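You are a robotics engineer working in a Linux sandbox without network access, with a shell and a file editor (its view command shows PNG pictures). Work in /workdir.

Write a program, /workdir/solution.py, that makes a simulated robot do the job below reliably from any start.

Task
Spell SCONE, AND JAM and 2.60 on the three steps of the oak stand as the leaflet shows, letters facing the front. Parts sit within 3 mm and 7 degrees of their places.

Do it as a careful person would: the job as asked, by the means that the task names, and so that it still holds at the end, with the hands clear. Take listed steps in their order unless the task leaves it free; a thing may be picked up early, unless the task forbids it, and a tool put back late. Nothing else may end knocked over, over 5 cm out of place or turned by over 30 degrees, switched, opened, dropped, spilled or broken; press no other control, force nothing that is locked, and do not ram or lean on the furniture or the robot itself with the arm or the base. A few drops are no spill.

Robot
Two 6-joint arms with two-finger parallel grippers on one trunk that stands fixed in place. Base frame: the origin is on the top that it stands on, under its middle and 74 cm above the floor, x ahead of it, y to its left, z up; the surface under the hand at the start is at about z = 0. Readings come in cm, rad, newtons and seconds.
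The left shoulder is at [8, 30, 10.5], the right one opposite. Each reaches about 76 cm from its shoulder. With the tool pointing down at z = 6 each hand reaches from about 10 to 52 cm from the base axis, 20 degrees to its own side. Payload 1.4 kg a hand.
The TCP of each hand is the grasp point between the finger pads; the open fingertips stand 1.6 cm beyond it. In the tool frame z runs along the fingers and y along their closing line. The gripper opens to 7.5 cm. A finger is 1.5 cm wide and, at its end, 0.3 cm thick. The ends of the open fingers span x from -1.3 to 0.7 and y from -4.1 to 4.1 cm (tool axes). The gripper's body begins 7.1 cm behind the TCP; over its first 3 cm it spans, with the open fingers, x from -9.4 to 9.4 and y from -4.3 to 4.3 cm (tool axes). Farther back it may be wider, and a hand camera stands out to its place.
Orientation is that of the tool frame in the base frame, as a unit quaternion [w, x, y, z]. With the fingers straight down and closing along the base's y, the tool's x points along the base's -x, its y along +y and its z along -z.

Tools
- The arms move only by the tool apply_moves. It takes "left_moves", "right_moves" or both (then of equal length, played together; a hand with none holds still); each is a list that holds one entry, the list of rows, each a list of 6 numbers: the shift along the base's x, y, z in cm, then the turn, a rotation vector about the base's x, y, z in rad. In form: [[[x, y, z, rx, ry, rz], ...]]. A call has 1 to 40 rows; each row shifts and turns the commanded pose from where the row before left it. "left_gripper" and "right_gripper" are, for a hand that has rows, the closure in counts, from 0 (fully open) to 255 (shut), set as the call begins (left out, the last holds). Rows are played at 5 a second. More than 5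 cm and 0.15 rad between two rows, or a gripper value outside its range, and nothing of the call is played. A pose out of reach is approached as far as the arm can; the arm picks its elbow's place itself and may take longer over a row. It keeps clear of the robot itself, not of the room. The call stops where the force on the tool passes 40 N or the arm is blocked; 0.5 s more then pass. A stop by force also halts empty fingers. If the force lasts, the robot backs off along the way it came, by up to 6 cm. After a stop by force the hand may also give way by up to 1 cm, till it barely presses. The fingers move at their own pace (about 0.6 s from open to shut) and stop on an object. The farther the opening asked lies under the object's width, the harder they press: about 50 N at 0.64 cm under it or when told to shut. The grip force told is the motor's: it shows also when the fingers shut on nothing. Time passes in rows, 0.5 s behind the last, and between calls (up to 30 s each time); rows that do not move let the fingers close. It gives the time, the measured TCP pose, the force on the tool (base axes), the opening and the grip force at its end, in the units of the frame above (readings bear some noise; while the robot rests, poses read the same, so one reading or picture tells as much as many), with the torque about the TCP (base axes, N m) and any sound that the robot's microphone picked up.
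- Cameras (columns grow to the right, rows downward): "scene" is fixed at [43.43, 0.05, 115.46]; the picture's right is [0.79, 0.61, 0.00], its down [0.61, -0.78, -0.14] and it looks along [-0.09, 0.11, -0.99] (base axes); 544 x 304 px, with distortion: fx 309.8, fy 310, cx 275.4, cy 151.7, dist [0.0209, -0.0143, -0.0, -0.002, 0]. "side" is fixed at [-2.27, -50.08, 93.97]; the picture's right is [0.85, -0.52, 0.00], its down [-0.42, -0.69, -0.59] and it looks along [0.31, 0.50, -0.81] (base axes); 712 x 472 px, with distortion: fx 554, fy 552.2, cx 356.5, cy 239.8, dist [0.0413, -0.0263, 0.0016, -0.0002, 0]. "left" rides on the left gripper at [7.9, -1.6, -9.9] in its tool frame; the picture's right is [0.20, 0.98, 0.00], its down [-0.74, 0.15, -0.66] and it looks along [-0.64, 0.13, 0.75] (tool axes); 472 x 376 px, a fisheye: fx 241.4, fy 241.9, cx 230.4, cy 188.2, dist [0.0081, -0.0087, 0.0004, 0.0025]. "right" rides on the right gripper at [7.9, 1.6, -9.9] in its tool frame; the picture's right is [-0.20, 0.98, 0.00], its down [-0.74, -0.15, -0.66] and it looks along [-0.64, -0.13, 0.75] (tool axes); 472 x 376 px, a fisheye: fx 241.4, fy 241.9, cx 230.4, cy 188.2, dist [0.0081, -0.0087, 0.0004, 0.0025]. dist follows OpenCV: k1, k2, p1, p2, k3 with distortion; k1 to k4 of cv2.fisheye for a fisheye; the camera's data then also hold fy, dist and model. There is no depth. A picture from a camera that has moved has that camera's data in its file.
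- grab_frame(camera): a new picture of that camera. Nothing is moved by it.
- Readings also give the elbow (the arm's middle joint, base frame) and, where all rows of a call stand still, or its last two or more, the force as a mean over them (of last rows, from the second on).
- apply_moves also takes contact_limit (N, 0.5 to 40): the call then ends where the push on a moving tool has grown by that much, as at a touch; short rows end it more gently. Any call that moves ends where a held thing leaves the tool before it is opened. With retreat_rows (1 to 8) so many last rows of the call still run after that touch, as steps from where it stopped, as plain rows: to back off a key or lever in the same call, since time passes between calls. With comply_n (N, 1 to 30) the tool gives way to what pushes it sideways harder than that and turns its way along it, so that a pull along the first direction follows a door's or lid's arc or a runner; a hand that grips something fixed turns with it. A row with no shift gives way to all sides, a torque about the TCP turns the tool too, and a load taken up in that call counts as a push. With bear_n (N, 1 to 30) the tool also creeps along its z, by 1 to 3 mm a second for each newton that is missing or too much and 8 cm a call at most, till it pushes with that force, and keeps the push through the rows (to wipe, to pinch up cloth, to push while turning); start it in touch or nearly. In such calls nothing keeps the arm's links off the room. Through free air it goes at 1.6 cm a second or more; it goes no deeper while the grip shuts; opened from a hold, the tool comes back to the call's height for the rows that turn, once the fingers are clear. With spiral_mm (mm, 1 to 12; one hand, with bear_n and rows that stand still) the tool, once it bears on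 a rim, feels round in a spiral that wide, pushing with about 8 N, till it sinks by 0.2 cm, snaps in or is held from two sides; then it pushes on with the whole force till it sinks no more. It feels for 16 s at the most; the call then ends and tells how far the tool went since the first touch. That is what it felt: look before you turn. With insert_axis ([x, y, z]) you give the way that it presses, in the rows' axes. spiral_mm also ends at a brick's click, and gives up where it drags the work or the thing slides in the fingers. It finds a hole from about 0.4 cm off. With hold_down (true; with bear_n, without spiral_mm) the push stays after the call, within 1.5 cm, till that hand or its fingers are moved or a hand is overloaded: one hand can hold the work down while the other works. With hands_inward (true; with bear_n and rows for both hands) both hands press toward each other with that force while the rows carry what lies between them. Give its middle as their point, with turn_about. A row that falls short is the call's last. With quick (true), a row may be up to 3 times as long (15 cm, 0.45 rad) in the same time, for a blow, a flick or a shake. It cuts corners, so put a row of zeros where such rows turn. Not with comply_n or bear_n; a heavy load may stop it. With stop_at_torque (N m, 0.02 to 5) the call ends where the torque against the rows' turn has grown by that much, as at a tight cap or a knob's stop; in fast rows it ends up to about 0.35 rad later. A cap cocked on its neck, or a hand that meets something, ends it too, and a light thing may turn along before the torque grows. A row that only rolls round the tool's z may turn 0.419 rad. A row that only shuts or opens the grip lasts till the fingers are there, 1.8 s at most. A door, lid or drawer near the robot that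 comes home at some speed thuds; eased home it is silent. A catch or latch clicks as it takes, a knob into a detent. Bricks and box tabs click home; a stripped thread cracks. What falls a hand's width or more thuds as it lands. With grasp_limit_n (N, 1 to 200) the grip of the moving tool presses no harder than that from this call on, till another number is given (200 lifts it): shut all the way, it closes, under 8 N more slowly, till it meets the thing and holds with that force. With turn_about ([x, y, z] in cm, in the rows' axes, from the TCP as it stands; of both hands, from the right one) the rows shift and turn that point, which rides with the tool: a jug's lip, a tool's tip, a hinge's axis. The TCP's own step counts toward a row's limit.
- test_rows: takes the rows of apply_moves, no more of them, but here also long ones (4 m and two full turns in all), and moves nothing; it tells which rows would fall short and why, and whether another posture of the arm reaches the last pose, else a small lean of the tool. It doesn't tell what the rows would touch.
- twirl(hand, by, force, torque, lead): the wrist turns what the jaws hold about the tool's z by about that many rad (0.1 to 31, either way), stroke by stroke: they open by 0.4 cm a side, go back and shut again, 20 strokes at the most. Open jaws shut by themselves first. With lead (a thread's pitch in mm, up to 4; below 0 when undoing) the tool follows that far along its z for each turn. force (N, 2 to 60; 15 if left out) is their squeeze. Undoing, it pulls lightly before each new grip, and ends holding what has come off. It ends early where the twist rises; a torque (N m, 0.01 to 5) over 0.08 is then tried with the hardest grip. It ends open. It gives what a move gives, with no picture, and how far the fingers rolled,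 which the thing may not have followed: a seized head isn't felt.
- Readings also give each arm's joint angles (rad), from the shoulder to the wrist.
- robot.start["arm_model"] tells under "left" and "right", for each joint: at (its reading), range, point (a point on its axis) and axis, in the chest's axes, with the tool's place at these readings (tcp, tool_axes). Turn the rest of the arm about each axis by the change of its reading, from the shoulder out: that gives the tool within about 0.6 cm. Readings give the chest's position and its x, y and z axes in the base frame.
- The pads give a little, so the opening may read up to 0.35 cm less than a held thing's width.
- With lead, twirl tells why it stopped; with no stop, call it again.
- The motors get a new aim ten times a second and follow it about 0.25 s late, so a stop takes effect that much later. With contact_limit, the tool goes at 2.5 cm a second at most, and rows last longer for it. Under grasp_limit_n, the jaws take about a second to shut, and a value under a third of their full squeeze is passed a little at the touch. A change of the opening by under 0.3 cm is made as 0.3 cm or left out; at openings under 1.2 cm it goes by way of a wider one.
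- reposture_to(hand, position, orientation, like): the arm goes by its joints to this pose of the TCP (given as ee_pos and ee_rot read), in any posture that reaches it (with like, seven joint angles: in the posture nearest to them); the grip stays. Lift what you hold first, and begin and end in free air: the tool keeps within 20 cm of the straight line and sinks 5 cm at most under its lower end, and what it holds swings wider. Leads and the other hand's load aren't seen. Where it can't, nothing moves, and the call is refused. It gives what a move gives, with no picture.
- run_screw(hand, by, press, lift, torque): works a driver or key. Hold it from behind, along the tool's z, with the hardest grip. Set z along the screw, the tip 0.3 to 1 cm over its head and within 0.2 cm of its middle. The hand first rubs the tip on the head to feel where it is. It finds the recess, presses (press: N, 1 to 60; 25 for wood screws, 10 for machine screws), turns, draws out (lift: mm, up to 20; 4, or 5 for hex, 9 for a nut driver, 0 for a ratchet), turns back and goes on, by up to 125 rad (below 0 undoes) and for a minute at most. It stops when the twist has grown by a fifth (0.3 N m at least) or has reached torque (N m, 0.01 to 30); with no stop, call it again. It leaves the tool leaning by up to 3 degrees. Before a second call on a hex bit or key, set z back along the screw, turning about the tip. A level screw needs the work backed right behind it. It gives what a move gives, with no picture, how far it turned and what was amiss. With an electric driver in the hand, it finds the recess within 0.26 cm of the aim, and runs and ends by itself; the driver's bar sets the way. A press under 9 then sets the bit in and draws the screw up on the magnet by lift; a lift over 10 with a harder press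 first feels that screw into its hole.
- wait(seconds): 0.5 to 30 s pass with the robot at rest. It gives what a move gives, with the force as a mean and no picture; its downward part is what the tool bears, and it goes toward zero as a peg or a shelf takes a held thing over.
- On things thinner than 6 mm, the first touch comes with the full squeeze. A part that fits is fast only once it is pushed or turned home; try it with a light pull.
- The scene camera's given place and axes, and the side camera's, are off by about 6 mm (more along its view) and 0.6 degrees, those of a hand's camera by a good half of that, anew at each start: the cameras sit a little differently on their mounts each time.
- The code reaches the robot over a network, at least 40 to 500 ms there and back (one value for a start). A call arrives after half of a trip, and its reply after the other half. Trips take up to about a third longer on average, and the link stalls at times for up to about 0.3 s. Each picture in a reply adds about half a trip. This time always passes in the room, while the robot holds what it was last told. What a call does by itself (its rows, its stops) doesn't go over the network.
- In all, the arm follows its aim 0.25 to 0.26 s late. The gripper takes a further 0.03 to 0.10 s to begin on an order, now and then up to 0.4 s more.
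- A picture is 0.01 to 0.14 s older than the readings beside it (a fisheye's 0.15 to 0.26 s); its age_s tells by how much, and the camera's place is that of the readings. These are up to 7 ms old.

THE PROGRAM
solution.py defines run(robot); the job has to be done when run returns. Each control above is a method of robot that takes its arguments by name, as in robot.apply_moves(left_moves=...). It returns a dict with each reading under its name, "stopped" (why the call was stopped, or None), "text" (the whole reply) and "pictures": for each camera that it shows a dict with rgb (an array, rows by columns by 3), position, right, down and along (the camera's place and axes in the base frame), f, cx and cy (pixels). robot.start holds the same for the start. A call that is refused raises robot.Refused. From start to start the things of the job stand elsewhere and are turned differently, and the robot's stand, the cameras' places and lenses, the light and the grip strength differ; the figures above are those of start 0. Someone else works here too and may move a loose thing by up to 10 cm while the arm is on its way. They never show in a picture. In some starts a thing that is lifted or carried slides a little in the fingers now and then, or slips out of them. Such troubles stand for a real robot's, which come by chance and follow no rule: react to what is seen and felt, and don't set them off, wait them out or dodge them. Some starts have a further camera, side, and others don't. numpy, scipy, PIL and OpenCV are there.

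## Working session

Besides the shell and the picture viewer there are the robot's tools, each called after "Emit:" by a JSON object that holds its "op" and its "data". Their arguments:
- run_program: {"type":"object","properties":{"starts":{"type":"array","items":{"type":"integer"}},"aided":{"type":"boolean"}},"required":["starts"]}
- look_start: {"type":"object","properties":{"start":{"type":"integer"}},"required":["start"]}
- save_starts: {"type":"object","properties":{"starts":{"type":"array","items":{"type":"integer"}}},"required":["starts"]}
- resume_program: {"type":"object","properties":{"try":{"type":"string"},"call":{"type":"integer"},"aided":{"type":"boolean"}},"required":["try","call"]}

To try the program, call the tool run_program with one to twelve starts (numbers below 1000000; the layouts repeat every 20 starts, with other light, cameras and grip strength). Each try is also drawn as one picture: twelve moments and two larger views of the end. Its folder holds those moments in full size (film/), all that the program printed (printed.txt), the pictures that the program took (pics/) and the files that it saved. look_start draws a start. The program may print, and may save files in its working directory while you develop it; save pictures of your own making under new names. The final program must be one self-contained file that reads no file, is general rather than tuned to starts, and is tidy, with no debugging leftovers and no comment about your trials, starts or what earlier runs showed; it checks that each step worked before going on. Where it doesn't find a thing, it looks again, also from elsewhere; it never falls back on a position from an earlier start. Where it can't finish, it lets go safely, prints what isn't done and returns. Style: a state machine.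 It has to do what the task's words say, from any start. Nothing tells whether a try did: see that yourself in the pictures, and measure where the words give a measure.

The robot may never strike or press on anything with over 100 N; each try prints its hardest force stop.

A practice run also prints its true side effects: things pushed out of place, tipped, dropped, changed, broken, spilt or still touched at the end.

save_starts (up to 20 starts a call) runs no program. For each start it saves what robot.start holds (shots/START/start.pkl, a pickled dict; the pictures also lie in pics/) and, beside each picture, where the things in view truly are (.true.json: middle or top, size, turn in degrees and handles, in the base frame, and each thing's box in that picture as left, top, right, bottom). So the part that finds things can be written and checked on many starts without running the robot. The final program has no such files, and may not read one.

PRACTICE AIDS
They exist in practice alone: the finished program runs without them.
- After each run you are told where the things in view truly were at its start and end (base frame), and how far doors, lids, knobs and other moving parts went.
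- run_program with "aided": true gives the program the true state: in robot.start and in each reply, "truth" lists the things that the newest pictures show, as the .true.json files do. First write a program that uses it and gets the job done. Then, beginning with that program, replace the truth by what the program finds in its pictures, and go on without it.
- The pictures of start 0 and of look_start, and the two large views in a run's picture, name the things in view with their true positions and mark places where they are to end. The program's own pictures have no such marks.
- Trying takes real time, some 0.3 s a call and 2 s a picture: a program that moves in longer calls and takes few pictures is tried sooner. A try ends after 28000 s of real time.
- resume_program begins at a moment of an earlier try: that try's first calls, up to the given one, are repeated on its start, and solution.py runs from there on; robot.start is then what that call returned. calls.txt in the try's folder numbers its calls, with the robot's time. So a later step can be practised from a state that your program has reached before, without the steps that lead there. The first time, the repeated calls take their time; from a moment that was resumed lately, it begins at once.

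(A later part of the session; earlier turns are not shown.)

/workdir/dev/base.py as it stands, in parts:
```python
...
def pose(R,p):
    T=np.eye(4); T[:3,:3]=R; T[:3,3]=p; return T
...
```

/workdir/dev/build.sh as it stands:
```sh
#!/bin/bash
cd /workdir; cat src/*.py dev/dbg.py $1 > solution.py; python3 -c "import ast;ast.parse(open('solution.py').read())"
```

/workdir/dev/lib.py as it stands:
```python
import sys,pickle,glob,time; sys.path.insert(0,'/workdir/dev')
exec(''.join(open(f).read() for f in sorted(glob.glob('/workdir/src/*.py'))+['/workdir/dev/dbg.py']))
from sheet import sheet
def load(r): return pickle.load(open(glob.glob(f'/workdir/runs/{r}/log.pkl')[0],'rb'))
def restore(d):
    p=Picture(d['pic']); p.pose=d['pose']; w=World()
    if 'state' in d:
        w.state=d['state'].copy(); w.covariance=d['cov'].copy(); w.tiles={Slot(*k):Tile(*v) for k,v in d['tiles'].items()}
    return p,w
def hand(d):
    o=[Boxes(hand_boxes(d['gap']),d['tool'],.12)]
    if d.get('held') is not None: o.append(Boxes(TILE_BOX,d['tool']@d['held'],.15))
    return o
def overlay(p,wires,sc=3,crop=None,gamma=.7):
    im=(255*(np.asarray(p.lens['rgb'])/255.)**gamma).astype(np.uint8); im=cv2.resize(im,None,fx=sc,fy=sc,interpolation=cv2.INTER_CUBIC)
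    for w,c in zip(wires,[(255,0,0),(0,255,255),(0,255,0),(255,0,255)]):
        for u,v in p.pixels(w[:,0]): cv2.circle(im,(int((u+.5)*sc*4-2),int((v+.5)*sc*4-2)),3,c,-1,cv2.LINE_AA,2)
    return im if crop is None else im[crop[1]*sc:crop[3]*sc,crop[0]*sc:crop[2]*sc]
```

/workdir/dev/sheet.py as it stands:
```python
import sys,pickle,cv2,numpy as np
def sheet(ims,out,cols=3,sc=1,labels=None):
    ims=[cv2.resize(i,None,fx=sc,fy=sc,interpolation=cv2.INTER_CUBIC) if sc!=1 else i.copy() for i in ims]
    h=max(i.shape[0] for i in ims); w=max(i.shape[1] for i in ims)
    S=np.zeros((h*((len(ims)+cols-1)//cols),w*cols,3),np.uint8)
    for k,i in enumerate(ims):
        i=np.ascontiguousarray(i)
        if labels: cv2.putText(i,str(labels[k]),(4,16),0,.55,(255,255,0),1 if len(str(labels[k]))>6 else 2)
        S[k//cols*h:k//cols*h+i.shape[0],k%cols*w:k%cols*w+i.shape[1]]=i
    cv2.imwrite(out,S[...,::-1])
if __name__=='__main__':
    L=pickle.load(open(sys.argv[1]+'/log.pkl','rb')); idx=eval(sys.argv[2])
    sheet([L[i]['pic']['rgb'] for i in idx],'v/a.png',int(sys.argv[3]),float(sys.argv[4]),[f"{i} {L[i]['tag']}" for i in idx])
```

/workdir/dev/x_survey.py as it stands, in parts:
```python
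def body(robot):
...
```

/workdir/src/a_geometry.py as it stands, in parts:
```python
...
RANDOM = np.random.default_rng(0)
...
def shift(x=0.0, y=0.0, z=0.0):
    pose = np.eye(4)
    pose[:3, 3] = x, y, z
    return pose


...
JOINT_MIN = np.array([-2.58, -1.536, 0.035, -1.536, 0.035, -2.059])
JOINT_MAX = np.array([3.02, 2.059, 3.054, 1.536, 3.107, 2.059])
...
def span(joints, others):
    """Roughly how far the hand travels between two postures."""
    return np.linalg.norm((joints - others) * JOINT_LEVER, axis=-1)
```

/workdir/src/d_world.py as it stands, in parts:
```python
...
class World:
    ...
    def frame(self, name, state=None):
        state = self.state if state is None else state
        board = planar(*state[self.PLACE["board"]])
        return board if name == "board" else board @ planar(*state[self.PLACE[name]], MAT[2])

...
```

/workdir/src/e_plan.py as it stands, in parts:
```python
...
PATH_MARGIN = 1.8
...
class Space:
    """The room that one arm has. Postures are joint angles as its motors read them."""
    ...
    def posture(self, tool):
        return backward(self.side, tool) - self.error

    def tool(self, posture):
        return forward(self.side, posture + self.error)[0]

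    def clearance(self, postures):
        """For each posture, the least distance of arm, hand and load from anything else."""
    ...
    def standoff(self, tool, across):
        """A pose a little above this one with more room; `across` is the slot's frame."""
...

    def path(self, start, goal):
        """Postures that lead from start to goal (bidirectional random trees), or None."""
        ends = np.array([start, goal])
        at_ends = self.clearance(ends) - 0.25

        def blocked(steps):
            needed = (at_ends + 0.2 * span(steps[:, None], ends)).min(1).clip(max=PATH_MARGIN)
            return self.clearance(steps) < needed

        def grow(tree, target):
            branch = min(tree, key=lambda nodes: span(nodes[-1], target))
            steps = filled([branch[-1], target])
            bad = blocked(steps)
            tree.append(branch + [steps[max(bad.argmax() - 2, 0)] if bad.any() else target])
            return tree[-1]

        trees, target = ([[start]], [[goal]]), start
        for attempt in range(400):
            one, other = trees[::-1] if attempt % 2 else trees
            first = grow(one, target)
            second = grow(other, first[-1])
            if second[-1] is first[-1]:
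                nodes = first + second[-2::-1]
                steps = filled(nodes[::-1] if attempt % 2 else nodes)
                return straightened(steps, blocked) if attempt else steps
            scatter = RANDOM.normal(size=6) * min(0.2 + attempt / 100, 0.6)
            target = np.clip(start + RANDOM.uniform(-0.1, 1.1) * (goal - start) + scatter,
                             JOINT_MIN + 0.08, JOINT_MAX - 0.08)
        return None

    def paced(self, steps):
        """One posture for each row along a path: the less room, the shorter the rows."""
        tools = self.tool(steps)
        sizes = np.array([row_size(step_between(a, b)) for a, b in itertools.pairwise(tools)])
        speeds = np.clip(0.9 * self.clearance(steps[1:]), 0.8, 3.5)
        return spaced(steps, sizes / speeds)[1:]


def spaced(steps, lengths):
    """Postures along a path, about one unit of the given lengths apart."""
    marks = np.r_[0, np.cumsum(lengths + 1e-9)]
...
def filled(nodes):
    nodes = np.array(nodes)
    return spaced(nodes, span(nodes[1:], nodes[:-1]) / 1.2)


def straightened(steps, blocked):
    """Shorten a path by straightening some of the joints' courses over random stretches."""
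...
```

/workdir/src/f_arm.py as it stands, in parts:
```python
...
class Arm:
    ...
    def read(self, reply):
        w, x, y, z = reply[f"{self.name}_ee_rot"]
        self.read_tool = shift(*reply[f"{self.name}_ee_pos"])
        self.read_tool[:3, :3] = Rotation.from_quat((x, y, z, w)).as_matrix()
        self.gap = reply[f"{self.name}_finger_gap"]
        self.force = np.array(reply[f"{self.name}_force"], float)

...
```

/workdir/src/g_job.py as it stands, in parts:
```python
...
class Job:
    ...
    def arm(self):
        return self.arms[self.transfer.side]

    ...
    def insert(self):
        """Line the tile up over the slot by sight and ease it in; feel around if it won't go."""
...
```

```bash
cd /workdir; cat > dev/dbg.py <<'E'


# ---- development only
import pickle, time, traceback
np.set_printoptions(precision=3, suppress=True, linewidth=220)
LOG = []; QUIET = False; NOTES = None
def note(*a):
    if QUIET: return
    print(*a, file=NOTES)
    if NOTES and str(a[0]).startswith(("SETBACK", "LOST")): print(*a)
def keep(tag, picture, arm=None, **more):
    d = dict(tag=tag, pic=picture.lens, pose=picture.pose.copy(), truth=getattr(picture, 'truth', None), **more)
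    if arm is not None:
        w = arm.world
        d.update(state=w.state.copy(), cov=w.covariance.copy(), side=arm.side, joints=arm.joints, tool=arm.tool, mount=arm.mount, gap=arm.gap,
                 held=None if arm.held is None else arm.held.copy(), tiles={tuple(k): tuple(v) for k, v in w.tiles.items()})
    LOG.append(d); note(f"  [pic {len(LOG)-1} {tag}]")
def guarded(body, robot):
    global NOTES
    t = time.time(); NOTES = open('notes.txt', 'w')
    try: body(robot)
    except Exception: traceback.print_exc(file=__import__('sys').stdout)
    finally:
        NOTES.close(); pickle.dump(LOG, open('log.pkl', 'wb')); print('real', round(time.time() - t))
E
dev/build.sh; export OMP_NUM_THREADS=1 OPENBLAS_NUM_THREADS=1; cat > dev/t_path.py <<'E'
import sys; sys.path.insert(0,'dev')
from lib import *
L=load(sys.argv[1]); prev=None
for i,d in enumerate(L):
    if 'state' not in d or d['held'] is None: prev=None; continue
    if prev is not None and np.linalg.norm(prev['tool'][:3,3]-d['tool'][:3,3])>8:
        p,w=restore(d); sp=Space(w,d['side'],d['gap'],d['held']); t=time.time()
        a=sp.posture(sp.standoff(shift(z=2)@prev['tool'],w.frame('board'))); st=sp.path(a,d['joints']); T=sp.tool(st)[:,:3,3]
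        print(i,len(st),len(sp.paced(st)),f'{time.time()-t:.1f}s',T[0],T[-1],'min',T.min(0),'max',T.max(0),'len %.0f'%np.linalg.norm(np.diff(T,axis=0),axis=1).sum())
    prev=d
E
python3 dev/t_path.py 011_start2; python3 dev/t_path.py 011_start5; df -h /workdir | tail -1; du -sh runs/011_start5
```

```text
10 65 22 0.6s [ 44.076 -34.176  10.848] [35.579  8.861 19.689] min [ 35.579 -34.176  10.848] max [48.264  8.861 28.626] len 57
15 55 18 0.7s [45.765 25.162 10.155] [35.577  4.255 19.032] min [35.272  4.255 10.155] max [46.113 28.429 29.022] len 44
20 43 19 0.7s [ 46.219 -21.336  10.2  ] [35.86  -0.199 19.141] min [ 35.86  -22.037  10.2  ] max [48.3   -0.199 28.212] len 42
25 66 18 0.7s [27.048 31.062 10.126] [35.704 -3.037 19.225] min [27.048 -3.037 10.126] max [35.704 31.062 19.95 ] len 40
30 63 22 1.1s [35.636 31.189 10.057] [35.812 -6.737 19.058] min [35.497 -7.009  9.985] max [45.26  31.189 29.264] len 57
35 40 14 1.3s [43.998 37.098 10.329] [32.898 13.482 15.542] min [32.898 13.482 10.329] max [43.998 37.098 20.529] len 32
40 40 11 0.6s [27.12  24.522 10.225] [32.634  7.76  15.5  ] min [27.12   7.76  10.225] max [32.634 24.522 16.401] len 20
46 65 26 1.5s [35.575 36.911 10.17 ] [32.835  3.997 15.325] min [32.599 -3.331 10.17 ] max [43.783 36.911 28.95 ] len 64
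51 54 19 1.4s [35.633 26.276 10.136] [32.872 -1.981 15.277] min [32.599 -1.981 10.136] max [37.36  26.276 23.229] len 39
56 58 25 1.8s [44.009 31.087 10.149] [31.187 -7.086 15.099] min [31.187 -7.086 10.149] max [46.831 31.087 28.907] len 55
61 91 28 1.7s [27.188 36.494 10.209] [ 32.604 -10.737  15.326] min [ 27.188 -10.737  10.209] max [43.156 36.494 28.531] len 67
10 69 19 0.5s [ 45.361 -35.192  10.781] [43.152  4.197 19.725] min [ 39.969 -35.192  10.781] max [48.119  4.197 28.821] len 54
19 27 16 0.0s [44.373 23.99  10.373] [38.217  4.351 19.33 ] min [38.217  4.351 10.373] max [44.373 23.99  19.33 ] len 23
24 55 18 0.6s [ 45.799 -21.989  10.249] [34.34   3.08  19.058] min [ 33.086 -21.989  10.249] max [46.022  3.575 28.11 ] len 44
30 52 15 0.3s [27.359 29.678 10.296] [30.711  3.455 19.382] min [27.359  3.455 10.296] max [33.134 29.678 19.382] len 30
35 46 17 0.3s [35.627 29.737 10.196] [26.486  2.94  19.336] min [26.486  2.94  10.196] max [38.031 29.737 19.336] len 33
40 44 16 0.4s [43.86  36.195 10.206] [45.327  8.723 15.525] min [43.593  8.723 10.206] max [48.2   39.124 15.525] len 35
45 51 14 0.1s [27.457 23.381 10.068] [41.734  7.752 15.471] min [27.457  7.752 10.068] max [41.734 23.381 15.529] len 22
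50 48 15 0.4s [35.609 35.951 10.394] [38.264  7.215 15.776] min [35.609  7.215 10.394] max [40.369 35.951 15.776] len 31
55 35 16 0.1s [35.942 23.675 10.109] [32.073  6.442 15.365] min [32.073  6.442 10.109] max [36.066 23.675 15.365] len 19
60 40 16 0.4s [44.218 30.073  9.958] [26.563  5.916 15.047] min [26.563  5.916  9.958] max [44.218 30.073 15.047] len 31
/dev/vda        252G  2.0G   80G   3% /
70M	runs/011_start5Traceback (most recent call last):
  File "/workdir/dev/t_path.py", line 8, in <module>
    a=sp.posture(sp.standoff(shift(z=2)@prev['tool'],w.frame('board'))); st=sp.path(a,d['joints']); T=sp.tool(st)[:,:3,3]
                                                                                                      ~~~~~~~^^^^
  File "<string>", line 707, in tool
TypeError: unsupported operand type(s) for +: 'NoneType' and 'float'
```

```bash
cd /workdir; export OMP_NUM_THREADS=1 OPENBLAS_NUM_THREADS=1; python3 - <<'E'
P='src/e_plan.py'
s=open(P).read()
a=s.index('    def path(self, start, goal):'); b=s.index('    def paced(')
s=s[:a]+'''    def path(self, start, goal):
        """Postures that lead from start to goal, as low as can be found; None if there are none."""
        ends = np.array([start, goal])
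        at_ends, ceiling = self.clearance(ends) - 0.25, self.tool(ends)[:, 2, 3].max() + 2.5

        def blocked(steps):
            needed = (at_ends + 0.2 * span(steps[:, None], ends)).min(1).clip(max=PATH_MARGIN)
            return (self.clearance(steps) < needed) | (self.tool(steps)[:, 2, 3] > ceiling)

        def grow(tree, target):
            branch = min(tree, key=lambda nodes: span(nodes[-1], target))
            steps = filled([branch[-1], target])
            bad = blocked(steps)
            tree.append(branch + [steps[max(bad.argmax() - 2, 0)] if bad.any() else target])
            return tree[-1]

        trees, target = ([[start]], [[goal]]), start
        for attempt in range(900):
            one, other = trees[::-1] if attempt % 2 else trees
            first = grow(one, target)
            second = grow(other, first[-1])
            if second[-1] is first[-1]:
                nodes = first + second[-2::-1]
                steps = filled(nodes[::-1] if attempt % 2 else nodes)
                note("   path", attempt)  # dbg
                return straightened(steps, blocked) if attempt else steps
            ceiling += 0.1 * (attempt > 150)
            target = self.stray(start, goal, ceiling)
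        return None

    def stray(self, start, goal, ceiling):
        """A random posture near the way between two others."""
        while True:
            share, reach = RANDOM.uniform(-0.2, 1.2, 2).clip(0, 1), RANDOM.uniform(0.2, 1)
            between = start + np.repeat(share, (5, 1)) * (goal - start)
            tool = self.tool(between + 0.25 * reach * RANDOM.normal(size=6))
            tool[:2, 3] += 10 * reach * RANDOM.normal(size=2)
            tool[2, 3] = RANDOM.uniform(min(tool[2, 3], ceiling - 3), ceiling)
            posture = self.posture(tool)
            if np.isfinite(posture).all():
                return posture.clip(JOINT_MIN + 0.06, JOINT_MAX - 0.06)

'''+s[b:]
open(P,'w').write(s)
E
sed -i 's/st=sp.path(a,d\[.joints.\]); T=/st=sp.path(a,d["joints"])\n        if st is None: print(i,"NONE",sp.clearance(np.array([a,d["joints"]]))); prev=d; continue\n        T=/' dev/t_path.py
python3 dev/t_path.py 011_start2 | paste - -; python3 dev/t_path.py 011_start5| paste - -
```

```text
   path 88	10 95 38 1.5s [ 44.076 -34.176  10.848] [35.579  8.861 19.689] min [ 33.868 -34.176  10.848] max [47.363  8.861 20.383] len 54
   path 27	15 61 16 0.9s [45.765 25.162 10.155] [35.577  4.255 19.032] min [32.879  4.255 10.155] max [45.765 27.11  19.178] len 36
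   path 25	20 45 16 0.8s [ 46.219 -21.336  10.2  ] [35.86  -0.199 19.141] min [ 35.86  -21.336  10.2  ] max [46.219 -0.199 21.516] len 34
   path 20	25 66 18 1.0s [27.048 31.062 10.126] [35.704 -3.037 19.225] min [27.048 -3.037 10.126] max [35.704 31.062 19.986] len 38
   path 100	30 85 21 2.6s [35.636 31.189 10.057] [35.812 -6.737 19.058] min [30.614 -6.809 10.057] max [35.812 31.795 21.092] len 46
   path 14	35 45 15 0.7s [43.998 37.098 10.329] [32.898 13.482 15.542] min [32.704 13.482 10.329] max [44.797 37.098 17.663] len 31
   path 13	40 42 10 0.9s [27.12  24.522 10.225] [32.634  7.76  15.5  ] min [27.12   7.76  10.225] max [32.634 24.522 16.325] len 20
   path 65	46 71 20 2.4s [35.575 36.911 10.17 ] [32.835  3.997 15.325] min [28.774  2.992 10.17 ] max [35.821 36.911 15.73 ] len 40
   path 32	51 57 17 1.7s [35.633 26.276 10.136] [32.872 -1.981 15.277] min [29.679 -1.981 10.136] max [35.633 26.276 16.505] len 32
   path 301	56 66 24 8.0s [44.009 31.087 10.149] [31.187 -7.086 15.099] min [28.61  -8.082 10.149] max [44.946 31.087 29.952] len 61
   path 92	61 116 29 5.2s [27.188 36.494 10.209] [ 32.604 -10.737  15.326] min [ 26.92  -12.066  10.209] max [32.604 36.494 17.37 ] len 57
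   path 221	10 107 47 2.9s [ 45.361 -35.192  10.781] [43.152  4.197 19.725] min [ 39.543 -35.192  10.781] max [54.257  4.324 26.733] len 62
   path 0	19 27 16 0.0s [44.373 23.99  10.373] [38.217  4.351 19.33 ] min [38.217  4.351 10.373] max [44.373 23.99  19.33 ] len 23
   path 259	24 73 19 3.6s [ 45.799 -21.989  10.249] [34.34   3.08  19.058] min [ 28.337 -21.989  10.249] max [45.799  3.852 28.895] len 47
   path 6	30 54 15 0.3s [27.359 29.678 10.296] [30.711  3.455 19.382] min [27.359  3.455 10.296] max [33.372 30.447 19.382] len 31
   path 5	35 47 16 0.4s [35.627 29.737 10.196] [26.486  2.94  19.336] min [26.486  2.94  10.196] max [37.925 29.737 19.336] len 33
   path 2	40 39 15 0.3s [43.86  36.195 10.206] [45.327  8.723 15.525] min [43.86   8.723 10.206] max [48.695 36.195 15.525] len 30
   path 0	45 51 14 0.1s [27.457 23.381 10.068] [41.734  7.752 15.471] min [27.457  7.752 10.068] max [41.734 23.381 15.529] len 22
   path 18	50 49 16 0.6s [35.609 35.951 10.394] [38.264  7.215 15.776] min [35.609  7.215 10.394] max [39.992 35.951 16.299] len 31
   path 0	55 35 16 0.1s [35.942 23.675 10.109] [32.073  6.442 15.365] min [32.073  6.442 10.109] max [36.066 23.675 15.365] len 19
   path 8	60 43 16 0.5s [44.218 30.073  9.958] [26.563  5.916 15.047] min [26.209  5.916  9.958] max [44.218 30.073 15.171] len 32
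   path 53	66 58 15 1.4s [26.94  35.778 10.301] [23.154  5.47  14.362] min [23.154  5.47  10.301] max [30.096 35.778 14.537] len 33
   path 471	71 85 24 12.1s [ 37.624 -34.544  10.   ] [37.399 11.587 11.078] min [ 36.831 -34.544  10.   ] max [45.543 11.985 28.024] len 65
   path 451	76 95 30 15.1s [ 29.269 -34.47    9.898] [33.466 11.16  10.924] min [ 29.269 -34.47    9.898] max [33.466 11.502 27.897] len 61
   path 311	82 101 51 10.7s [ 37.468 -28.277  10.299] [29.795 10.532 11.472] min [ 28.73  -28.277  10.299] max [38.064 12.736 28.123] len 61
```

```bash
cd /workdir; dev/build.sh
```

```text
(no output)
```

Emit:
{"op": "run_program", "data": {"starts": [20,21,23,24,26,27,28,29,30,31], "aided": true}}

```text
start 20: the program ran to its end; ended at 350 s after 168 calls; force stops 0; side effects: special m is still touched; picture: runs/012_start20/film.png
truly, at the start (base frame, cm): oak letter stand middle [34.6, -4.0, 10.8], turned -171.0 degrees; letter a tile middle [45.2, 36.1, 3.8], turned -90.0 degrees; letter a tile middle [45.2, 29.9, 3.8], turned -90.0 degrees; letter c tile middle [45.2, 23.7, 3.8], turned -90.0 degrees; letter d tile middle [36.7, 36.1, 3.8], turned -90.0 degrees; letter e tile middle [36.7, 29.9, 3.8], turned -90.0 degrees; letter j tile middle [36.7, 23.7, 3.8], turned -90.0 degrees; letter m tile middle [28.2, 36.1, 3.8], turned -90.0 degrees; letter n tile middle [28.2, 29.9, 3.8], turned -90.0 degrees; letter n tile middle [28.2, 23.7, 3.8], turned -90.0 degrees; letter o tile middle [45.1, -21.9, 3.8], turned -90.0 degrees; letter s tile middle [45.1, -34.3, 3.8], turned -90.0 degrees; figure nought tile middle [36.6, -28.1, 3.8], turned -90.0 degrees; figure two tile middle [36.6, -34.3, 3.8], turned -90.0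 degrees; figure six tile middle [28.1, -34.3, 3.8], turned -90.0 degrees; letter r tile middle [45.1, -28.1, 3.8], turned -90.0 degrees
truly, at the end (base frame, cm): oak letter stand middle [34.6, -4.0, 10.8], turned -171.0 degrees; letter a tile middle [45.7, -1.7, 8.8], turned -171.0 degrees; letter a tile middle [27.0, -4.7, 8.8], turned -171.0 degrees; letter c tile middle [39.0, -8.1, 12.6], turned -171.0 degrees; letter d tile middle [38.2, -2.9, 8.8], turned -171.0 degrees; letter e tile middle [27.8, -9.8, 12.6], turned -171.0 degrees; letter j tile middle [30.7, -4.1, 8.8], turned -171.0 degrees; letter m tile middle [28.3, 36.2, 8.0], turned -90.0 degrees; letter n tile middle [42.0, -2.3, 8.8], turned -171.0 degrees; letter n tile middle [31.6, -9.2, 12.6], turned -171.0 degrees; letter o tile middle [35.4, -8.6, 12.6], turned -171.0 degrees; letter s tile middle [42.8, -7.4, 12.6], turned -171.0 degrees; figure nought tile middle [36.6, -28.1, 3.8], turned -90.0 degrees; figure two tile middle [36.6, -34.3, 3.8], turned -90.0 degrees; figure six tile middle [28.1, -34.3, 3.8], turned -90.0 degrees; figure five tile middle [28.1, -28.1, 3.8], turned -90.0 degrees
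SETBACK no free path
real 588

start 21: the program ran to its end; ended at 466 s after 223 calls; force stops 0; side effects: special two is still touched; picture: runs/012_start21/film.png
truly, at the start (base frame, cm): oak letter stand middle [34.0, 0.0, 10.8], turned -90.0 degrees; letter a tile middle [45.0, 35.2, 3.8], turned -90.0 degrees; letter a tile middle [45.0, 29.0, 3.8], turned -90.0 degrees; letter c tile middle [45.0, 22.8, 3.8], turned -90.0 degrees; letter d tile middle [36.5, 35.2, 3.8], turned -90.0 degrees; letter e tile middle [36.5, 29.0, 3.8], turned -90.0 degrees; letter j tile middle [36.5, 22.8, 3.8], turned -90.0 degrees; letter m tile middle [28.0, 35.2, 3.8], turned -90.0 degrees; letter n tile middle [28.0, 29.0, 3.8], turned -90.0 degrees; letter n tile middle [28.0, 22.8, 3.8], turned -90.0 degrees; letter o tile middle [45.0, -22.8, 3.8], turned -90.0 degrees; letter s tile middle [45.0, -35.2, 3.8], turned -90.0 degrees; figure nought tile middle [36.5, -29.0, 3.8], turned -90.0 degrees; figure two tile middle [36.5, -35.2, 3.8], turned -90.0 degrees; figure six tile middle [28.0, -35.2, 3.8], turned -90.0 degrees; letter r tile middle [45.0, -29.0, 3.8], turned -90.0 degrees
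truly, at the end (base frame, cm): oak letter stand middle [34.0, 0.0, 10.8], turned -90.0 degrees; letter a tile middle [33.5, 11.4, 8.8], turned -90.0 degrees; letter a tile middle [33.5, -7.6, 8.8], turned -90.0 degrees; letter c tile middle [38.7, 3.8, 12.6], turned -91.0 degrees; letter d tile middle [29.1, 1.3, 4.0], turned -180.0 degrees; letter e tile middle [39.4, 21.5, 2.6], turned 5.0 degrees; letter j tile middle [33.5, -3.8, 8.8], turned -90.0 degrees; letter m tile middle [33.5, -11.4, 8.8], turned -90.0 degrees; letter n tile middle [38.7, -3.8, 12.6], turned -90.0 degrees; letter n tile middle [33.5, 7.6, 8.8], turned -90.0 degrees; letter o tile middle [38.7, 0.0, 12.6], turned -89.0 degrees; letter s tile middle [38.7, 7.6, 12.6], turned -90.0 degrees; figure nought tile middle [36.5, -29.0, 3.8], turned -90.0 degrees; figure two tile middle [28.3, 3.6, 7.2], turned -90.0 degrees; figure six tile middle [28.0, -35.2, 3.8], turned -90.0 degrees; letter tile board middle [36.5, 0.0, 1.1], turned -90.0 degrees
SETBACK the hand was stopped on its way: stopped in row 6 (left hand): the held thing left the tool; the commanded pose is now the measured one
LOST E [37.908 21.331 18.471]
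SETBACK the hand was stopped on its way: stopped in row 17 (left hand): the held thing left the tool; the commanded pose is now the measured one
LOST D [33.065  2.71  16.216]
SETBACK the tile won't go into its slot
real 876

start 23: the program ran to its end; ended at 588 s after 234 calls; force stops 0; side effects: none; picture: runs/012_start23/film.png
truly, at the start (base frame, cm): oak letter stand middle [30.4, -1.6, 10.8], turned -20.0 degrees; letter a tile middle [40.0, 30.2, 3.8], turned -90.0 degrees; letter a tile middle [40.0, 24.0, 3.8], turned -90.0 degrees; letter c tile middle [40.0, 17.8, 3.8], turned -90.0 degrees; letter d tile middle [31.5, 30.2, 3.8], turned -90.0 degrees; letter e tile middle [31.5, 24.0, 3.8], turned -90.0 degrees; letter j tile middle [31.5, 17.8, 3.8], turned -90.0 degrees; letter m tile middle [23.0, 30.2, 3.8], turned -90.0 degrees; letter n tile middle [23.0, 24.0, 3.8], turned -90.0 degrees; letter o tile middle [40.0, -27.8, 3.8], turned -90.0 degrees; letter s tile middle [40.0, -40.2, 3.8], turned -90.0 degrees; figure nought tile middle [31.5, -34.0, 3.8], turned -90.0 degrees; figure two tile middle [31.5, -40.2, 3.8], turned -90.0 degrees; figure six tile middle [23.0, -40.2, 3.8], turned -90.0 degrees; letter r tile middle [40.0, -34.0, 3.8], turned -90.0 degrees; letter t tile middle [31.5, -27.8, 3.8], turned -90.0 degrees
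truly, at the end (base frame, cm): oak letter stand middle [30.4, -1.6, 10.8], turned -20.0 degrees; letter a tile middle [19.4, 1.7, 8.8], turned -20.0 degrees; letter a tile middle [37.3, -4.8, 8.8], turned -20.0 degrees; letter c tile middle [28.4, 4.1, 12.6], turned -20.0 degrees; letter d tile middle [26.6, -0.8, 8.8], turned -20.0 degrees; letter e tile middle [39.1, 0.2, 12.6], turned -20.0 degrees; letter j tile middle [33.8, -3.4, 8.8], turned -20.0 degrees; letter m tile middle [40.9, -6.0, 8.8], turned -20.0 degrees; letter n tile middle [35.5, 1.5, 12.6], turned -20.0 degrees; letter n tile middle [23.0, 0.5, 8.8], turned -20.0 degrees; letter o tile middle [31.9, 2.8, 12.6], turned -20.0 degrees; letter s tile middle [24.8, 5.4, 12.6], turned -20.0 degrees; figure nought tile middle [31.9, -8.3, 5.0], turned -20.0 degrees; figure two tile middle [24.9, -5.7, 5.0], turned -20.0 degrees; figure six tile middle [28.4, -7.0, 5.0], turned -20.0 degrees; figure five tile middle [23.0, -34.0, 3.8], turned -90.0 degrees
real 980

start 24: the program ran to its end; ended at 499 s after 234 calls; force stops 0; side effects: none; picture: runs/012_start24/film.png
truly, at the start (base frame, cm): oak letter stand middle [33.2, 4.9, 10.8], turned -91.0 degrees; letter a tile middle [45.0, 39.8, 3.8], turned -91.0 degrees; letter a tile middle [44.9, 33.6, 3.8], turned -91.0 degrees; letter c tile middle [44.7, 27.4, 3.8], turned -91.0 degrees; letter d tile middle [36.5, 40.0, 3.8], turned -91.0 degrees; letter e tile middle [36.4, 33.8, 3.8], turned -91.0 degrees; letter j tile middle [36.2, 27.6, 3.8], turned -91.0 degrees; letter m tile middle [28.0, 40.2, 3.8], turned -91.0 degrees; letter n tile middle [27.9, 34.0, 3.8], turned -91.0 degrees; letter n tile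 middle [27.7, 27.8, 3.8], turned -91.0 degrees; letter o tile middle [43.6, -18.2, 3.8], turned -91.0 degrees; letter s tile middle [43.3, -30.6, 3.8], turned -91.0 degrees; figure nought tile middle [34.9, -24.2, 3.8], turned -91.0 degrees; figure two tile middle [34.8, -30.4, 3.8], turned -91.0 degrees; figure six tile middle [26.3, -30.2, 3.8], turned -91.0 degrees; letter r tile middle [43.4, -24.4, 3.8], turned -91.0 degrees
truly, at the end (base frame, cm): oak letter stand middle [33.2, 4.9, 10.8], turned -91.0 degrees; letter a tile middle [33.0, 16.2, 8.8], turned -92.0 degrees; letter a tile middle [32.5, -2.7, 8.8], turned -91.0 degrees; letter c tile middle [38.0, 8.5, 12.6], turned -91.0 degrees; letter d tile middle [32.8, 8.7, 8.8], turned -91.0 degrees; letter e tile middle [37.7, -2.8, 12.6], turned -91.0 degrees; letter j tile middle [32.6, 1.0, 8.8], turned -91.0 degrees; letter m tile middle [32.4, -6.6, 8.8], turned -91.0 degrees; letter n tile middle [37.8, 0.9, 12.6], turned -92.0 degrees; letter n tile middle [32.9, 12.5, 8.8], turned -91.0 degrees; letter o tile middle [37.9, 4.7, 12.6], turned -91.0 degrees; letter s tile middle [38.1, 12.3, 12.6], turned -91.0 degrees; figure nought tile middle [27.4, 1.2, 5.0], turned -91.0 degrees; figure two tile middle [27.6, 8.8, 5.0], turned -91.0 degrees; figure six tile middle [27.5, 5.0, 5.0], turned -91.0 degrees; figure five tile middle [26.5, -24.0, 3.8], turned -91.0 degrees
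real 838

start 26: the program ran to its end; ended at 508 s after 204 calls; force stops 0; side effects: special m is still touched; picture: runs/012_start26/film.png
truly, at the start (base frame, cm): oak letter stand middle [34.0, -2.0, 10.8], turned -54.0 degrees; letter a tile middle [45.0, 35.2, 3.8], turned -90.0 degrees; letter a tile middle [45.0, 29.0, 3.8], turned -90.0 degrees; letter c tile middle [45.0, 22.8, 3.8], turned -90.0 degrees; letter d tile middle [36.5, 35.2, 3.8], turned -90.0 degrees; letter e tile middle [36.5, 29.0, 3.8], turned -90.0 degrees; letter j tile middle [36.5, 22.8, 3.8], turned -90.0 degrees; letter m tile middle [28.0, 35.2, 3.8], turned -90.0 degrees; letter n tile middle [28.0, 29.0, 3.8], turned -90.0 degrees; letter n tile middle [28.0, 22.8, 3.8], turned -90.0 degrees; letter o tile middle [45.0, -22.8, 3.8], turned -90.0 degrees; letter s tile middle [45.0, -35.2, 3.8], turned -90.0 degrees; figure nought tile middle [36.5, -29.0, 3.8], turned -90.0 degrees; figure two tile middle [36.5, -35.2, 3.8], turned -90.0 degrees; figure six tile middle [28.0, -35.2, 3.8], turned -90.0 degrees; letter r tile middle [45.0, -29.0, 3.8], turned -90.0 degrees
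truly, at the end (base frame, cm): oak letter stand middle [34.0, -2.0, 10.8], turned -54.0 degrees; letter a tile middle [26.9, 6.9, 8.8], turned -54.0 degrees; letter a tile middle [38.0, -8.5, 8.8], turned -55.0 degrees; letter c tile middle [35.6, 3.8, 12.6], turned -54.0 degrees; letter d tile middle [31.4, 0.8, 8.8], turned -54.0 degrees; letter e tile middle [42.3, -5.4, 12.6], turned -54.0 degrees; letter j tile middle [35.8, -5.4, 8.8], turned -54.0 degrees; letter m tile middle [41.2, -11.7, 12.4], turned -54.0 degrees; letter n tile middle [40.1, -2.4, 12.6], turned -54.0 degrees; letter n tile middle [12.6, 20.8, 0.4], turned -143.0 degrees; letter o tile middle [37.8, 0.8, 12.6], turned -54.0 degrees; letter s tile middle [33.4, 6.9, 12.6], turned -54.0 degrees; figure nought tile middle [36.5, -29.0, 3.8], turned -90.0 degrees; figure two tile middle [36.5, -35.2, 3.8], turned -90.0 degrees; figure six tile middle [28.0, -35.2, 3.8], turned -90.0 degrees; letter t tile middle [36.5, -22.8, 3.8], turned -90.0 degrees
SETBACK the hand was stopped on its way: stopped in row 15 (left hand): the held thing left the tool; the commanded pose is now the measured one
LOST N [18.1   16.064 14.602]
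SETBACK the stand isn't where it was
real 864

start 27: the program ran to its end; ended at 690 s after 267 calls; force stops 0; side effects: none; picture: runs/012_start27/film.png
truly, at the start (base frame, cm): oak letter stand middle [34.9, -2.8, 10.8], turned -164.0 degrees; letter a tile middle [45.0, 35.2, 3.8], turned -90.0 degrees; letter a tile middle [45.0, 29.0, 3.8], turned -90.0 degrees; letter c tile middle [45.0, 22.8, 3.8], turned -90.0 degrees; letter d tile middle [36.5, 35.2, 3.8], turned -90.0 degrees; letter e tile middle [36.5, 29.0, 3.8], turned -90.0 degrees; letter j tile middle [36.5, 22.8, 3.8], turned -90.0 degrees; letter m tile middle [28.0, 35.2, 3.8], turned -90.0 degrees; letter n tile middle [28.0, 29.0, 3.8], turned -90.0 degrees; letter n tile middle [28.0, 22.8, 3.8], turned -90.0 degrees; letter o tile middle [45.0, -22.8, 3.8], turned -90.0 degrees; letter s tile middle [45.0, -35.2, 3.8], turned -90.0 degrees; figure nought tile middle [36.5, -29.0, 3.8], turned -90.0 degrees; figure two tile middle [36.5, -35.2, 3.8], turned -90.0 degrees; figure six tile middle [28.0, -35.2, 3.8], turned -90.0 degrees; letter r tile middle [45.0, -29.0, 3.8], turned -90.0 degrees
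truly, at the end (base frame, cm): oak letter stand middle [34.9, -2.8, 10.8], turned -164.0 degrees; letter a tile middle [45.8, 0.9, 8.8], turned -164.0 degrees; letter a tile middle [27.5, -4.4, 8.8], turned -164.0 degrees; letter c tile middle [39.9, -6.2, 12.6], turned -164.0 degrees; letter d tile middle [38.5, -1.2, 8.8], turned -164.0 degrees; letter e tile middle [29.0, -9.4, 12.6], turned -164.0 degrees; letter j tile middle [31.1, -3.4, 8.8], turned -164.0 degrees; letter m tile middle [23.9, -5.5, 8.8], turned -164.0 degrees; letter n tile middle [42.1, -0.2, 8.8], turned -164.0 degrees; letter n tile middle [32.6, -8.4, 12.6], turned -164.0 degrees; letter o tile middle [36.3, -7.3, 12.6], turned -164.0 degrees; letter s tile middle [43.6, -5.2, 12.6], turned -164.0 degrees; figure nought tile middle [29.7, 1.6, 5.0], turned -164.0 degrees; figure two tile middle [36.9, 3.8, 5.0], turned -164.0 degrees; figure six tile middle [33.3, 2.7, 5.0], turned -164.0 degrees; figure five tile middle [28.0, -29.0, 3.8], turned -90.0 degrees
real 1095

start 28: the program ran to its end; ended at 585 s after 240 calls; force stops 0; side effects: none; picture: runs/012_start28/film.png
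truly, at the start (base frame, cm): oak letter stand middle [38.2, 3.3, 10.8], turned 100.0 degrees; letter a tile middle [45.0, 35.2, 3.8], turned -90.0 degrees; letter a tile middle [45.0, 29.0, 3.8], turned -90.0 degrees; letter c tile middle [45.0, 22.8, 3.8], turned -90.0 degrees; letter d tile middle [36.5, 35.2, 3.8], turned -90.0 degrees; letter e tile middle [36.5, 29.0, 3.8], turned -90.0 degrees; letter j tile middle [36.5, 22.8, 3.8], turned -90.0 degrees; letter m tile middle [28.0, 35.2, 3.8], turned -90.0 degrees; letter n tile middle [28.0, 29.0, 3.8], turned -90.0 degrees; letter n tile middle [28.0, 22.8, 3.8], turned -90.0 degrees; letter o tile middle [45.0, -22.8, 3.8], turned -90.0 degrees; letter s tile middle [45.0, -35.2, 3.8], turned -90.0 degrees; figure nought tile middle [36.5, -29.0, 3.8], turned -90.0 degrees; figure two tile middle [36.5, -35.2, 3.8], turned -90.0 degrees; figure six tile middle [28.0, -35.2, 3.8], turned -90.0 degrees; letter r tile middle [45.0, -29.0, 3.8], turned -90.0 degrees
truly, at the end (base frame, cm): oak letter stand middle [38.2, 3.3, 10.8], turned 100.0 degrees; letter a tile middle [40.8, -7.9, 8.8], turned 100.0 degrees; letter a tile middle [37.4, 10.9, 8.8], turned 101.0 degrees; letter c tile middle [34.3, -1.3, 12.6], turned 100.0 degrees; letter d tile middle [39.4, -0.4, 8.8], turned 100.0 degrees; letter e tile middle [32.3, 9.9, 12.6], turned 101.0 degrees; letter j tile middle [38.1, 7.1, 8.8], turned 100.0 degrees; letter m tile middle [36.7, 14.7, 8.8], turned 100.0 degrees; letter n tile middle [33.0, 6.2, 12.6], turned 100.0 degrees; letter n tile middle [40.1, -4.0, 8.8], turned 100.0 degrees; letter o tile middle [33.6, 2.5, 12.6], turned 100.0 degrees; letter s tile middle [35.0, -4.9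, 12.6], turned 100.0 degrees; figure nought tile middle [43.2, 8.1, 5.0], turned 100.0 degrees; figure two tile middle [44.5, 0.6, 5.0], turned 100.0 degrees; figure six tile middle [43.9, 4.4, 5.0], turned 100.0 degrees; figure five tile middle [28.0, -29.0, 3.8], turned -90.0 degrees
real 911

start 29: the program ran to its end; ended at 633 s after 250 calls; force stops 0; side effects: none; picture: runs/012_start29/film.png
truly, at the start (base frame, cm): oak letter stand middle [29.0, 10.0, 10.8], turned -90.0 degrees; letter a tile middle [40.0, 45.2, 3.8], turned -90.0 degrees; letter a tile middle [40.0, 39.0, 3.8], turned -90.0 degrees; letter c tile middle [40.0, 32.8, 3.8], turned -90.0 degrees; letter d tile middle [31.5, 45.2, 3.8], turned -90.0 degrees; letter e tile middle [31.5, 39.0, 3.8], turned -90.0 degrees; letter j tile middle [31.5, 32.8, 3.8], turned -90.0 degrees; letter m tile middle [23.0, 45.2, 3.8], turned -90.0 degrees; letter n tile middle [23.0, 39.0, 3.8], turned -90.0 degrees; letter n tile middle [23.0, 32.8, 3.8], turned -90.0 degrees; letter o tile middle [40.0, -12.8, 3.8], turned -90.0 degrees; letter s tile middle [40.0, -25.2, 3.8], turned -90.0 degrees; figure nought tile middle [31.5, -19.0, 3.8], turned -90.0 degrees; figure two tile middle [31.5, -25.2, 3.8], turned -90.0 degrees; figure six tile middle [23.0, -25.2, 3.8], turned -90.0 degrees; letter r tile middle [40.0, -19.0, 3.8], turned -90.0 degrees
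truly, at the end (base frame, cm): oak letter stand middle [29.0, 10.0, 10.8], turned -90.0 degrees; letter a tile middle [28.4, 2.4, 8.8], turned -90.0 degrees; letter a tile middle [28.5, 21.4, 8.8], turned -90.0 degrees; letter c tile middle [33.7, 13.8, 12.6], turned -90.0 degrees; letter d tile middle [28.4, 13.8, 8.8], turned -90.0 degrees; letter e tile middle [33.7, 2.4, 12.6], turned -90.0 degrees; letter j tile middle [28.5, 6.2, 8.8], turned -90.0 degrees; letter m tile middle [28.5, -1.4, 8.8], turned -90.0 degrees; letter n tile middle [28.5, 17.6, 8.8], turned -90.0 degrees; letter n tile middle [33.7, 6.2, 12.6], turned -90.0 degrees; letter o tile middle [33.7, 10.0, 12.6], turned -90.0 degrees; letter s tile middle [33.7, 17.6, 12.6], turned -90.0 degrees; figure nought tile middle [23.3, 6.1, 5.0], turned -90.0 degrees; figure two tile middle [23.2, 13.8, 5.0], turned -90.0 degrees; figure six tile middle [23.3, 10.0, 5.0], turned -90.0 degrees; figure five tile middle [23.0, -19.0, 3.8], turned -90.0 degrees
real 1010

start 30: the program ran to its end; ended at 571 s after 233 calls; force stops 0; side effects: none; picture: runs/012_start30/film.png
truly, at the start (base frame, cm): oak letter stand middle [34.6, 3.3, 10.8], turned -177.0 degrees; letter a tile middle [45.0, 45.2, 3.8], turned -90.0 degrees; letter a tile middle [45.0, 39.0, 3.8], turned -90.0 degrees; letter c tile middle [45.0, 32.8, 3.8], turned -90.0 degrees; letter d tile middle [36.5, 45.2, 3.8], turned -90.0 degrees; letter e tile middle [36.5, 39.0, 3.8], turned -90.0 degrees; letter j tile middle [36.5, 32.8, 3.8], turned -90.0 degrees; letter m tile middle [28.0, 45.2, 3.8], turned -90.0 degrees; letter n tile middle [28.0, 39.0, 3.8], turned -90.0 degrees; letter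 n tile middle [28.0, 32.8, 3.8], turned -90.0 degrees; letter o tile middle [45.0, -12.8, 3.8], turned -90.0 degrees; letter s tile middle [45.0, -25.2, 3.8], turned -90.0 degrees; figure nought tile middle [36.5, -19.0, 3.8], turned -90.0 degrees; figure two tile middle [36.5, -25.2, 3.8], turned -90.0 degrees; figure six tile middle [28.0, -25.2, 3.8], turned -90.0 degrees; letter r tile middle [45.0, -19.0, 3.8], turned -90.0 degrees
truly, at the end (base frame, cm): oak letter stand middle [34.6, 3.3, 10.8], turned -177.0 degrees; letter a tile middle [46.0, 4.4, 8.8], turned -177.0 degrees; letter a tile middle [27.0, 3.5, 8.8], turned -177.0 degrees; letter c tile middle [38.6, -1.2, 12.6], turned -177.0 degrees; letter d tile middle [38.4, 4.0, 8.8], turned -177.0 degrees; letter e tile middle [27.3, -1.8, 12.6], turned -177.0 degrees; letter j tile middle [30.8, 3.7, 8.8], turned -177.0 degrees; letter m tile middle [23.3, 3.3, 8.8], turned -177.0 degrees; letter n tile middle [31.1, -1.6, 12.6], turned -177.0 degrees; letter n tile middle [42.2, 4.2, 8.8], turned -177.0 degrees; letter o tile middle [34.9, -1.4, 12.6], turned -177.0 degrees; letter s tile middle [42.4, -1.0, 12.6], turned -177.0 degrees; figure nought tile middle [30.6, 8.8, 5.0], turned -177.0 degrees; figure two tile middle [38.1, 9.2, 5.0], turned -177.0 degrees; figure six tile middle [34.4, 9.1, 5.0], turned -177.0 degrees; figure five tile middle [28.0, -19.0, 3.8], turned -90.0 degrees
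real 927

start 31: the program ran to its end; ended at 60 s after 30 calls; force stops 0; side effects: none; picture: runs/012_start31/film.png
truly, at the start (base frame, cm): oak letter stand middle [33.4, 6.1, 10.8], turned -91.0 degrees; letter a tile middle [45.0, 41.1, 3.8], turned -91.0 degrees; letter a tile middle [44.9, 34.9, 3.8], turned -91.0 degrees; letter c tile middle [44.8, 28.7, 3.8], turned -91.0 degrees; letter d tile middle [36.5, 41.2, 3.8], turned -91.0 degrees; letter e tile middle [36.4, 35.0, 3.8], turned -91.0 degrees; letter j tile middle [36.3, 28.8, 3.8], turned -91.0 degrees; letter m tile middle [28.0, 41.4, 3.8], turned -91.0 degrees; letter n tile middle [27.9, 35.2, 3.8], turned -91.0 degrees; letter n tile middle [27.8, 29.0, 3.8], turned -91.0 degrees; letter o tile middle [43.9, -16.9, 3.8], turned -91.0 degrees; letter s tile middle [43.7, -29.3, 3.8], turned -91.0 degrees; figure nought tile middle [35.3, -22.9, 3.8], turned -91.0 degrees; figure two tile middle [35.2, -29.1, 3.8], turned -91.0 degrees; figure six tile middle [26.7, -29.0, 3.8], turned -91.0 degrees; letter r tile middle [43.8, -23.1, 3.8], turned -91.0 degrees
truly, at the end (base frame, cm): oak letter stand middle [33.4, 6.1, 10.8], turned -91.0 degrees; letter a tile middle [45.0, 41.1, 3.8], turned -91.0 degrees; letter a tile middle [44.9, 34.9, 3.8], turned -91.0 degrees; letter c tile middle [44.8, 28.7, 3.8], turned -91.0 degrees; letter d tile middle [36.5, 41.2, 3.8], turned -91.0 degrees; letter e tile middle [36.4, 35.0, 3.8], turned -91.0 degrees; letter j tile middle [36.3, 28.8, 3.8], turned -91.0 degrees; letter m tile middle [28.0, 41.4, 3.8], turned -91.0 degrees; letter n tile middle [27.9, 35.2, 3.8], turned -91.0 degrees; letter n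 tile middle [27.8, 29.0, 3.8], turned -91.0 degrees; letter o tile middle [43.9, -16.9, 3.8], turned -91.0 degrees; letter s tile middle [38.2, 13.6, 12.6], turned -91.0 degrees; figure nought tile middle [35.3, -22.9, 3.8], turned -91.0 degrees; figure two tile middle [35.2, -29.1, 3.8], turned -91.0 degrees; figure six tile middle [26.7, -29.0, 3.8], turned -91.0 degrees; letter tile board middle [35.9, 6.0, 1.1], turned -91.0 degrees
SETBACK the stand isn't where it was
real 97
```

```bash
cd /workdir; for s in 20 31 26; do echo "#### $s"; tail -14 runs/012_start$s/notes.txt | cut -c1-200; done; echo; for s in 20 21 23 24 26 27 28 29 30; do echo $s pecks $(grep -c DOWN runs/012_start$s/notes.txt) of $(grep -c SEAT runs/012_start$s/notes.txt); done
```

```text
#### 20
   tile n=98 near=70 far=71 [-0.001 -0.    -0.004  0.019 -0.027 -0.006] [-0.004  0.007 -0.008 -0.053 -0.032 -0.094] 
  > 10 rows t=326.4 gap=2.29 F=[-0.5  0.1  0. ]   [29.386 34.893  5.914]
   off [-0.007  0.009 -0.003  0.079 -0.133  0.056]
  > 3 rows t=327.8 gap=0.78 F=[-0.6  0.2  1.7] {'left_gripper': 255}  [29.375 34.873  5.844]
   board n=141 share=0.81 blur=4.8 [ 0.002  0.004 -0.001 -0.071  0.034 -0.11 ]
  [pic 61 board]
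   held [ 0.     0.009 -0.    -0.233  0.     0.103]
  > 9 rows t=330.4 gap=0.78 F=[ 0.4 -0.6 -0.8]   [29.321 34.887 10.082]
STATE carry
   lean 0.04363323129985824
SETBACK no free path
  [pic 62 left]
  [pic 63 right]
  [pic 64 scene]
#### 31
   eased 0.055
  > 10 rows t=53.5 gap=0.77 F=[-0.7 -1.2 -1.1]   [38.072 13.259 16.848]
   DOWN [ 0.065 -0.149 -0.602] [-0.7 -1.2 -1.1]
STATE release
   eased 0.04
  > 4 rows t=55.0 gap=0.77 F=[-0.3 -0.1 -0.2]   [38.1   13.315 16.494]
   SEAT [ 0.078 -0.163 -0.962] [-0.3 -0.1 -0.2]
   eased 0.025
  > 13 rows t=58.4 gap=1.36 F=[0.6 0.3 0.2] {'right_gripper': 207}  [36.347 11.833 19.517]
  [pic 13 stand]
SETBACK the stand isn't where it was
  [pic 14 left]
  [pic 15 right]
  [pic 16 scene]
#### 26
   board n=251 share=0.78 blur=3.3 [-0.     0.001  0.    -0.073  0.054  0.024]
  [pic 74 board]
   held [ 0.     0.003  0.    -0.125  0.     0.026]
  > 9 rows t=492.8 gap=0.79 F=[ 0.4 -0.4 -0.2]   [26.334 36.377  9.956]
STATE carry
   lean 0.0
   path 308
  > 26 rows t=506.6 gap=0.79 F=[ 0.5  0.  -1. ]   [ 41.064 -11.208  15.21 ]
   stand n=128 share=0.14 blur=9.0 [-0.054 -0.007  0.003  0.109 -0.27   1.801]
  [pic 75 stand]
SETBACK the stand isn't where it was
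  [pic 76 left]
  [pic 77 right]
  [pic 78 scene]

20 pecks 11 of 10
21 pecks 19 of 9
23 pecks 15 of 15
24 pecks 20 of 14
26 pecks 15 of 11
27 pecks 23 of 16
28 pecks 16 of 15
29 pecks 19 of 15
30 pecks 18 of 14
```

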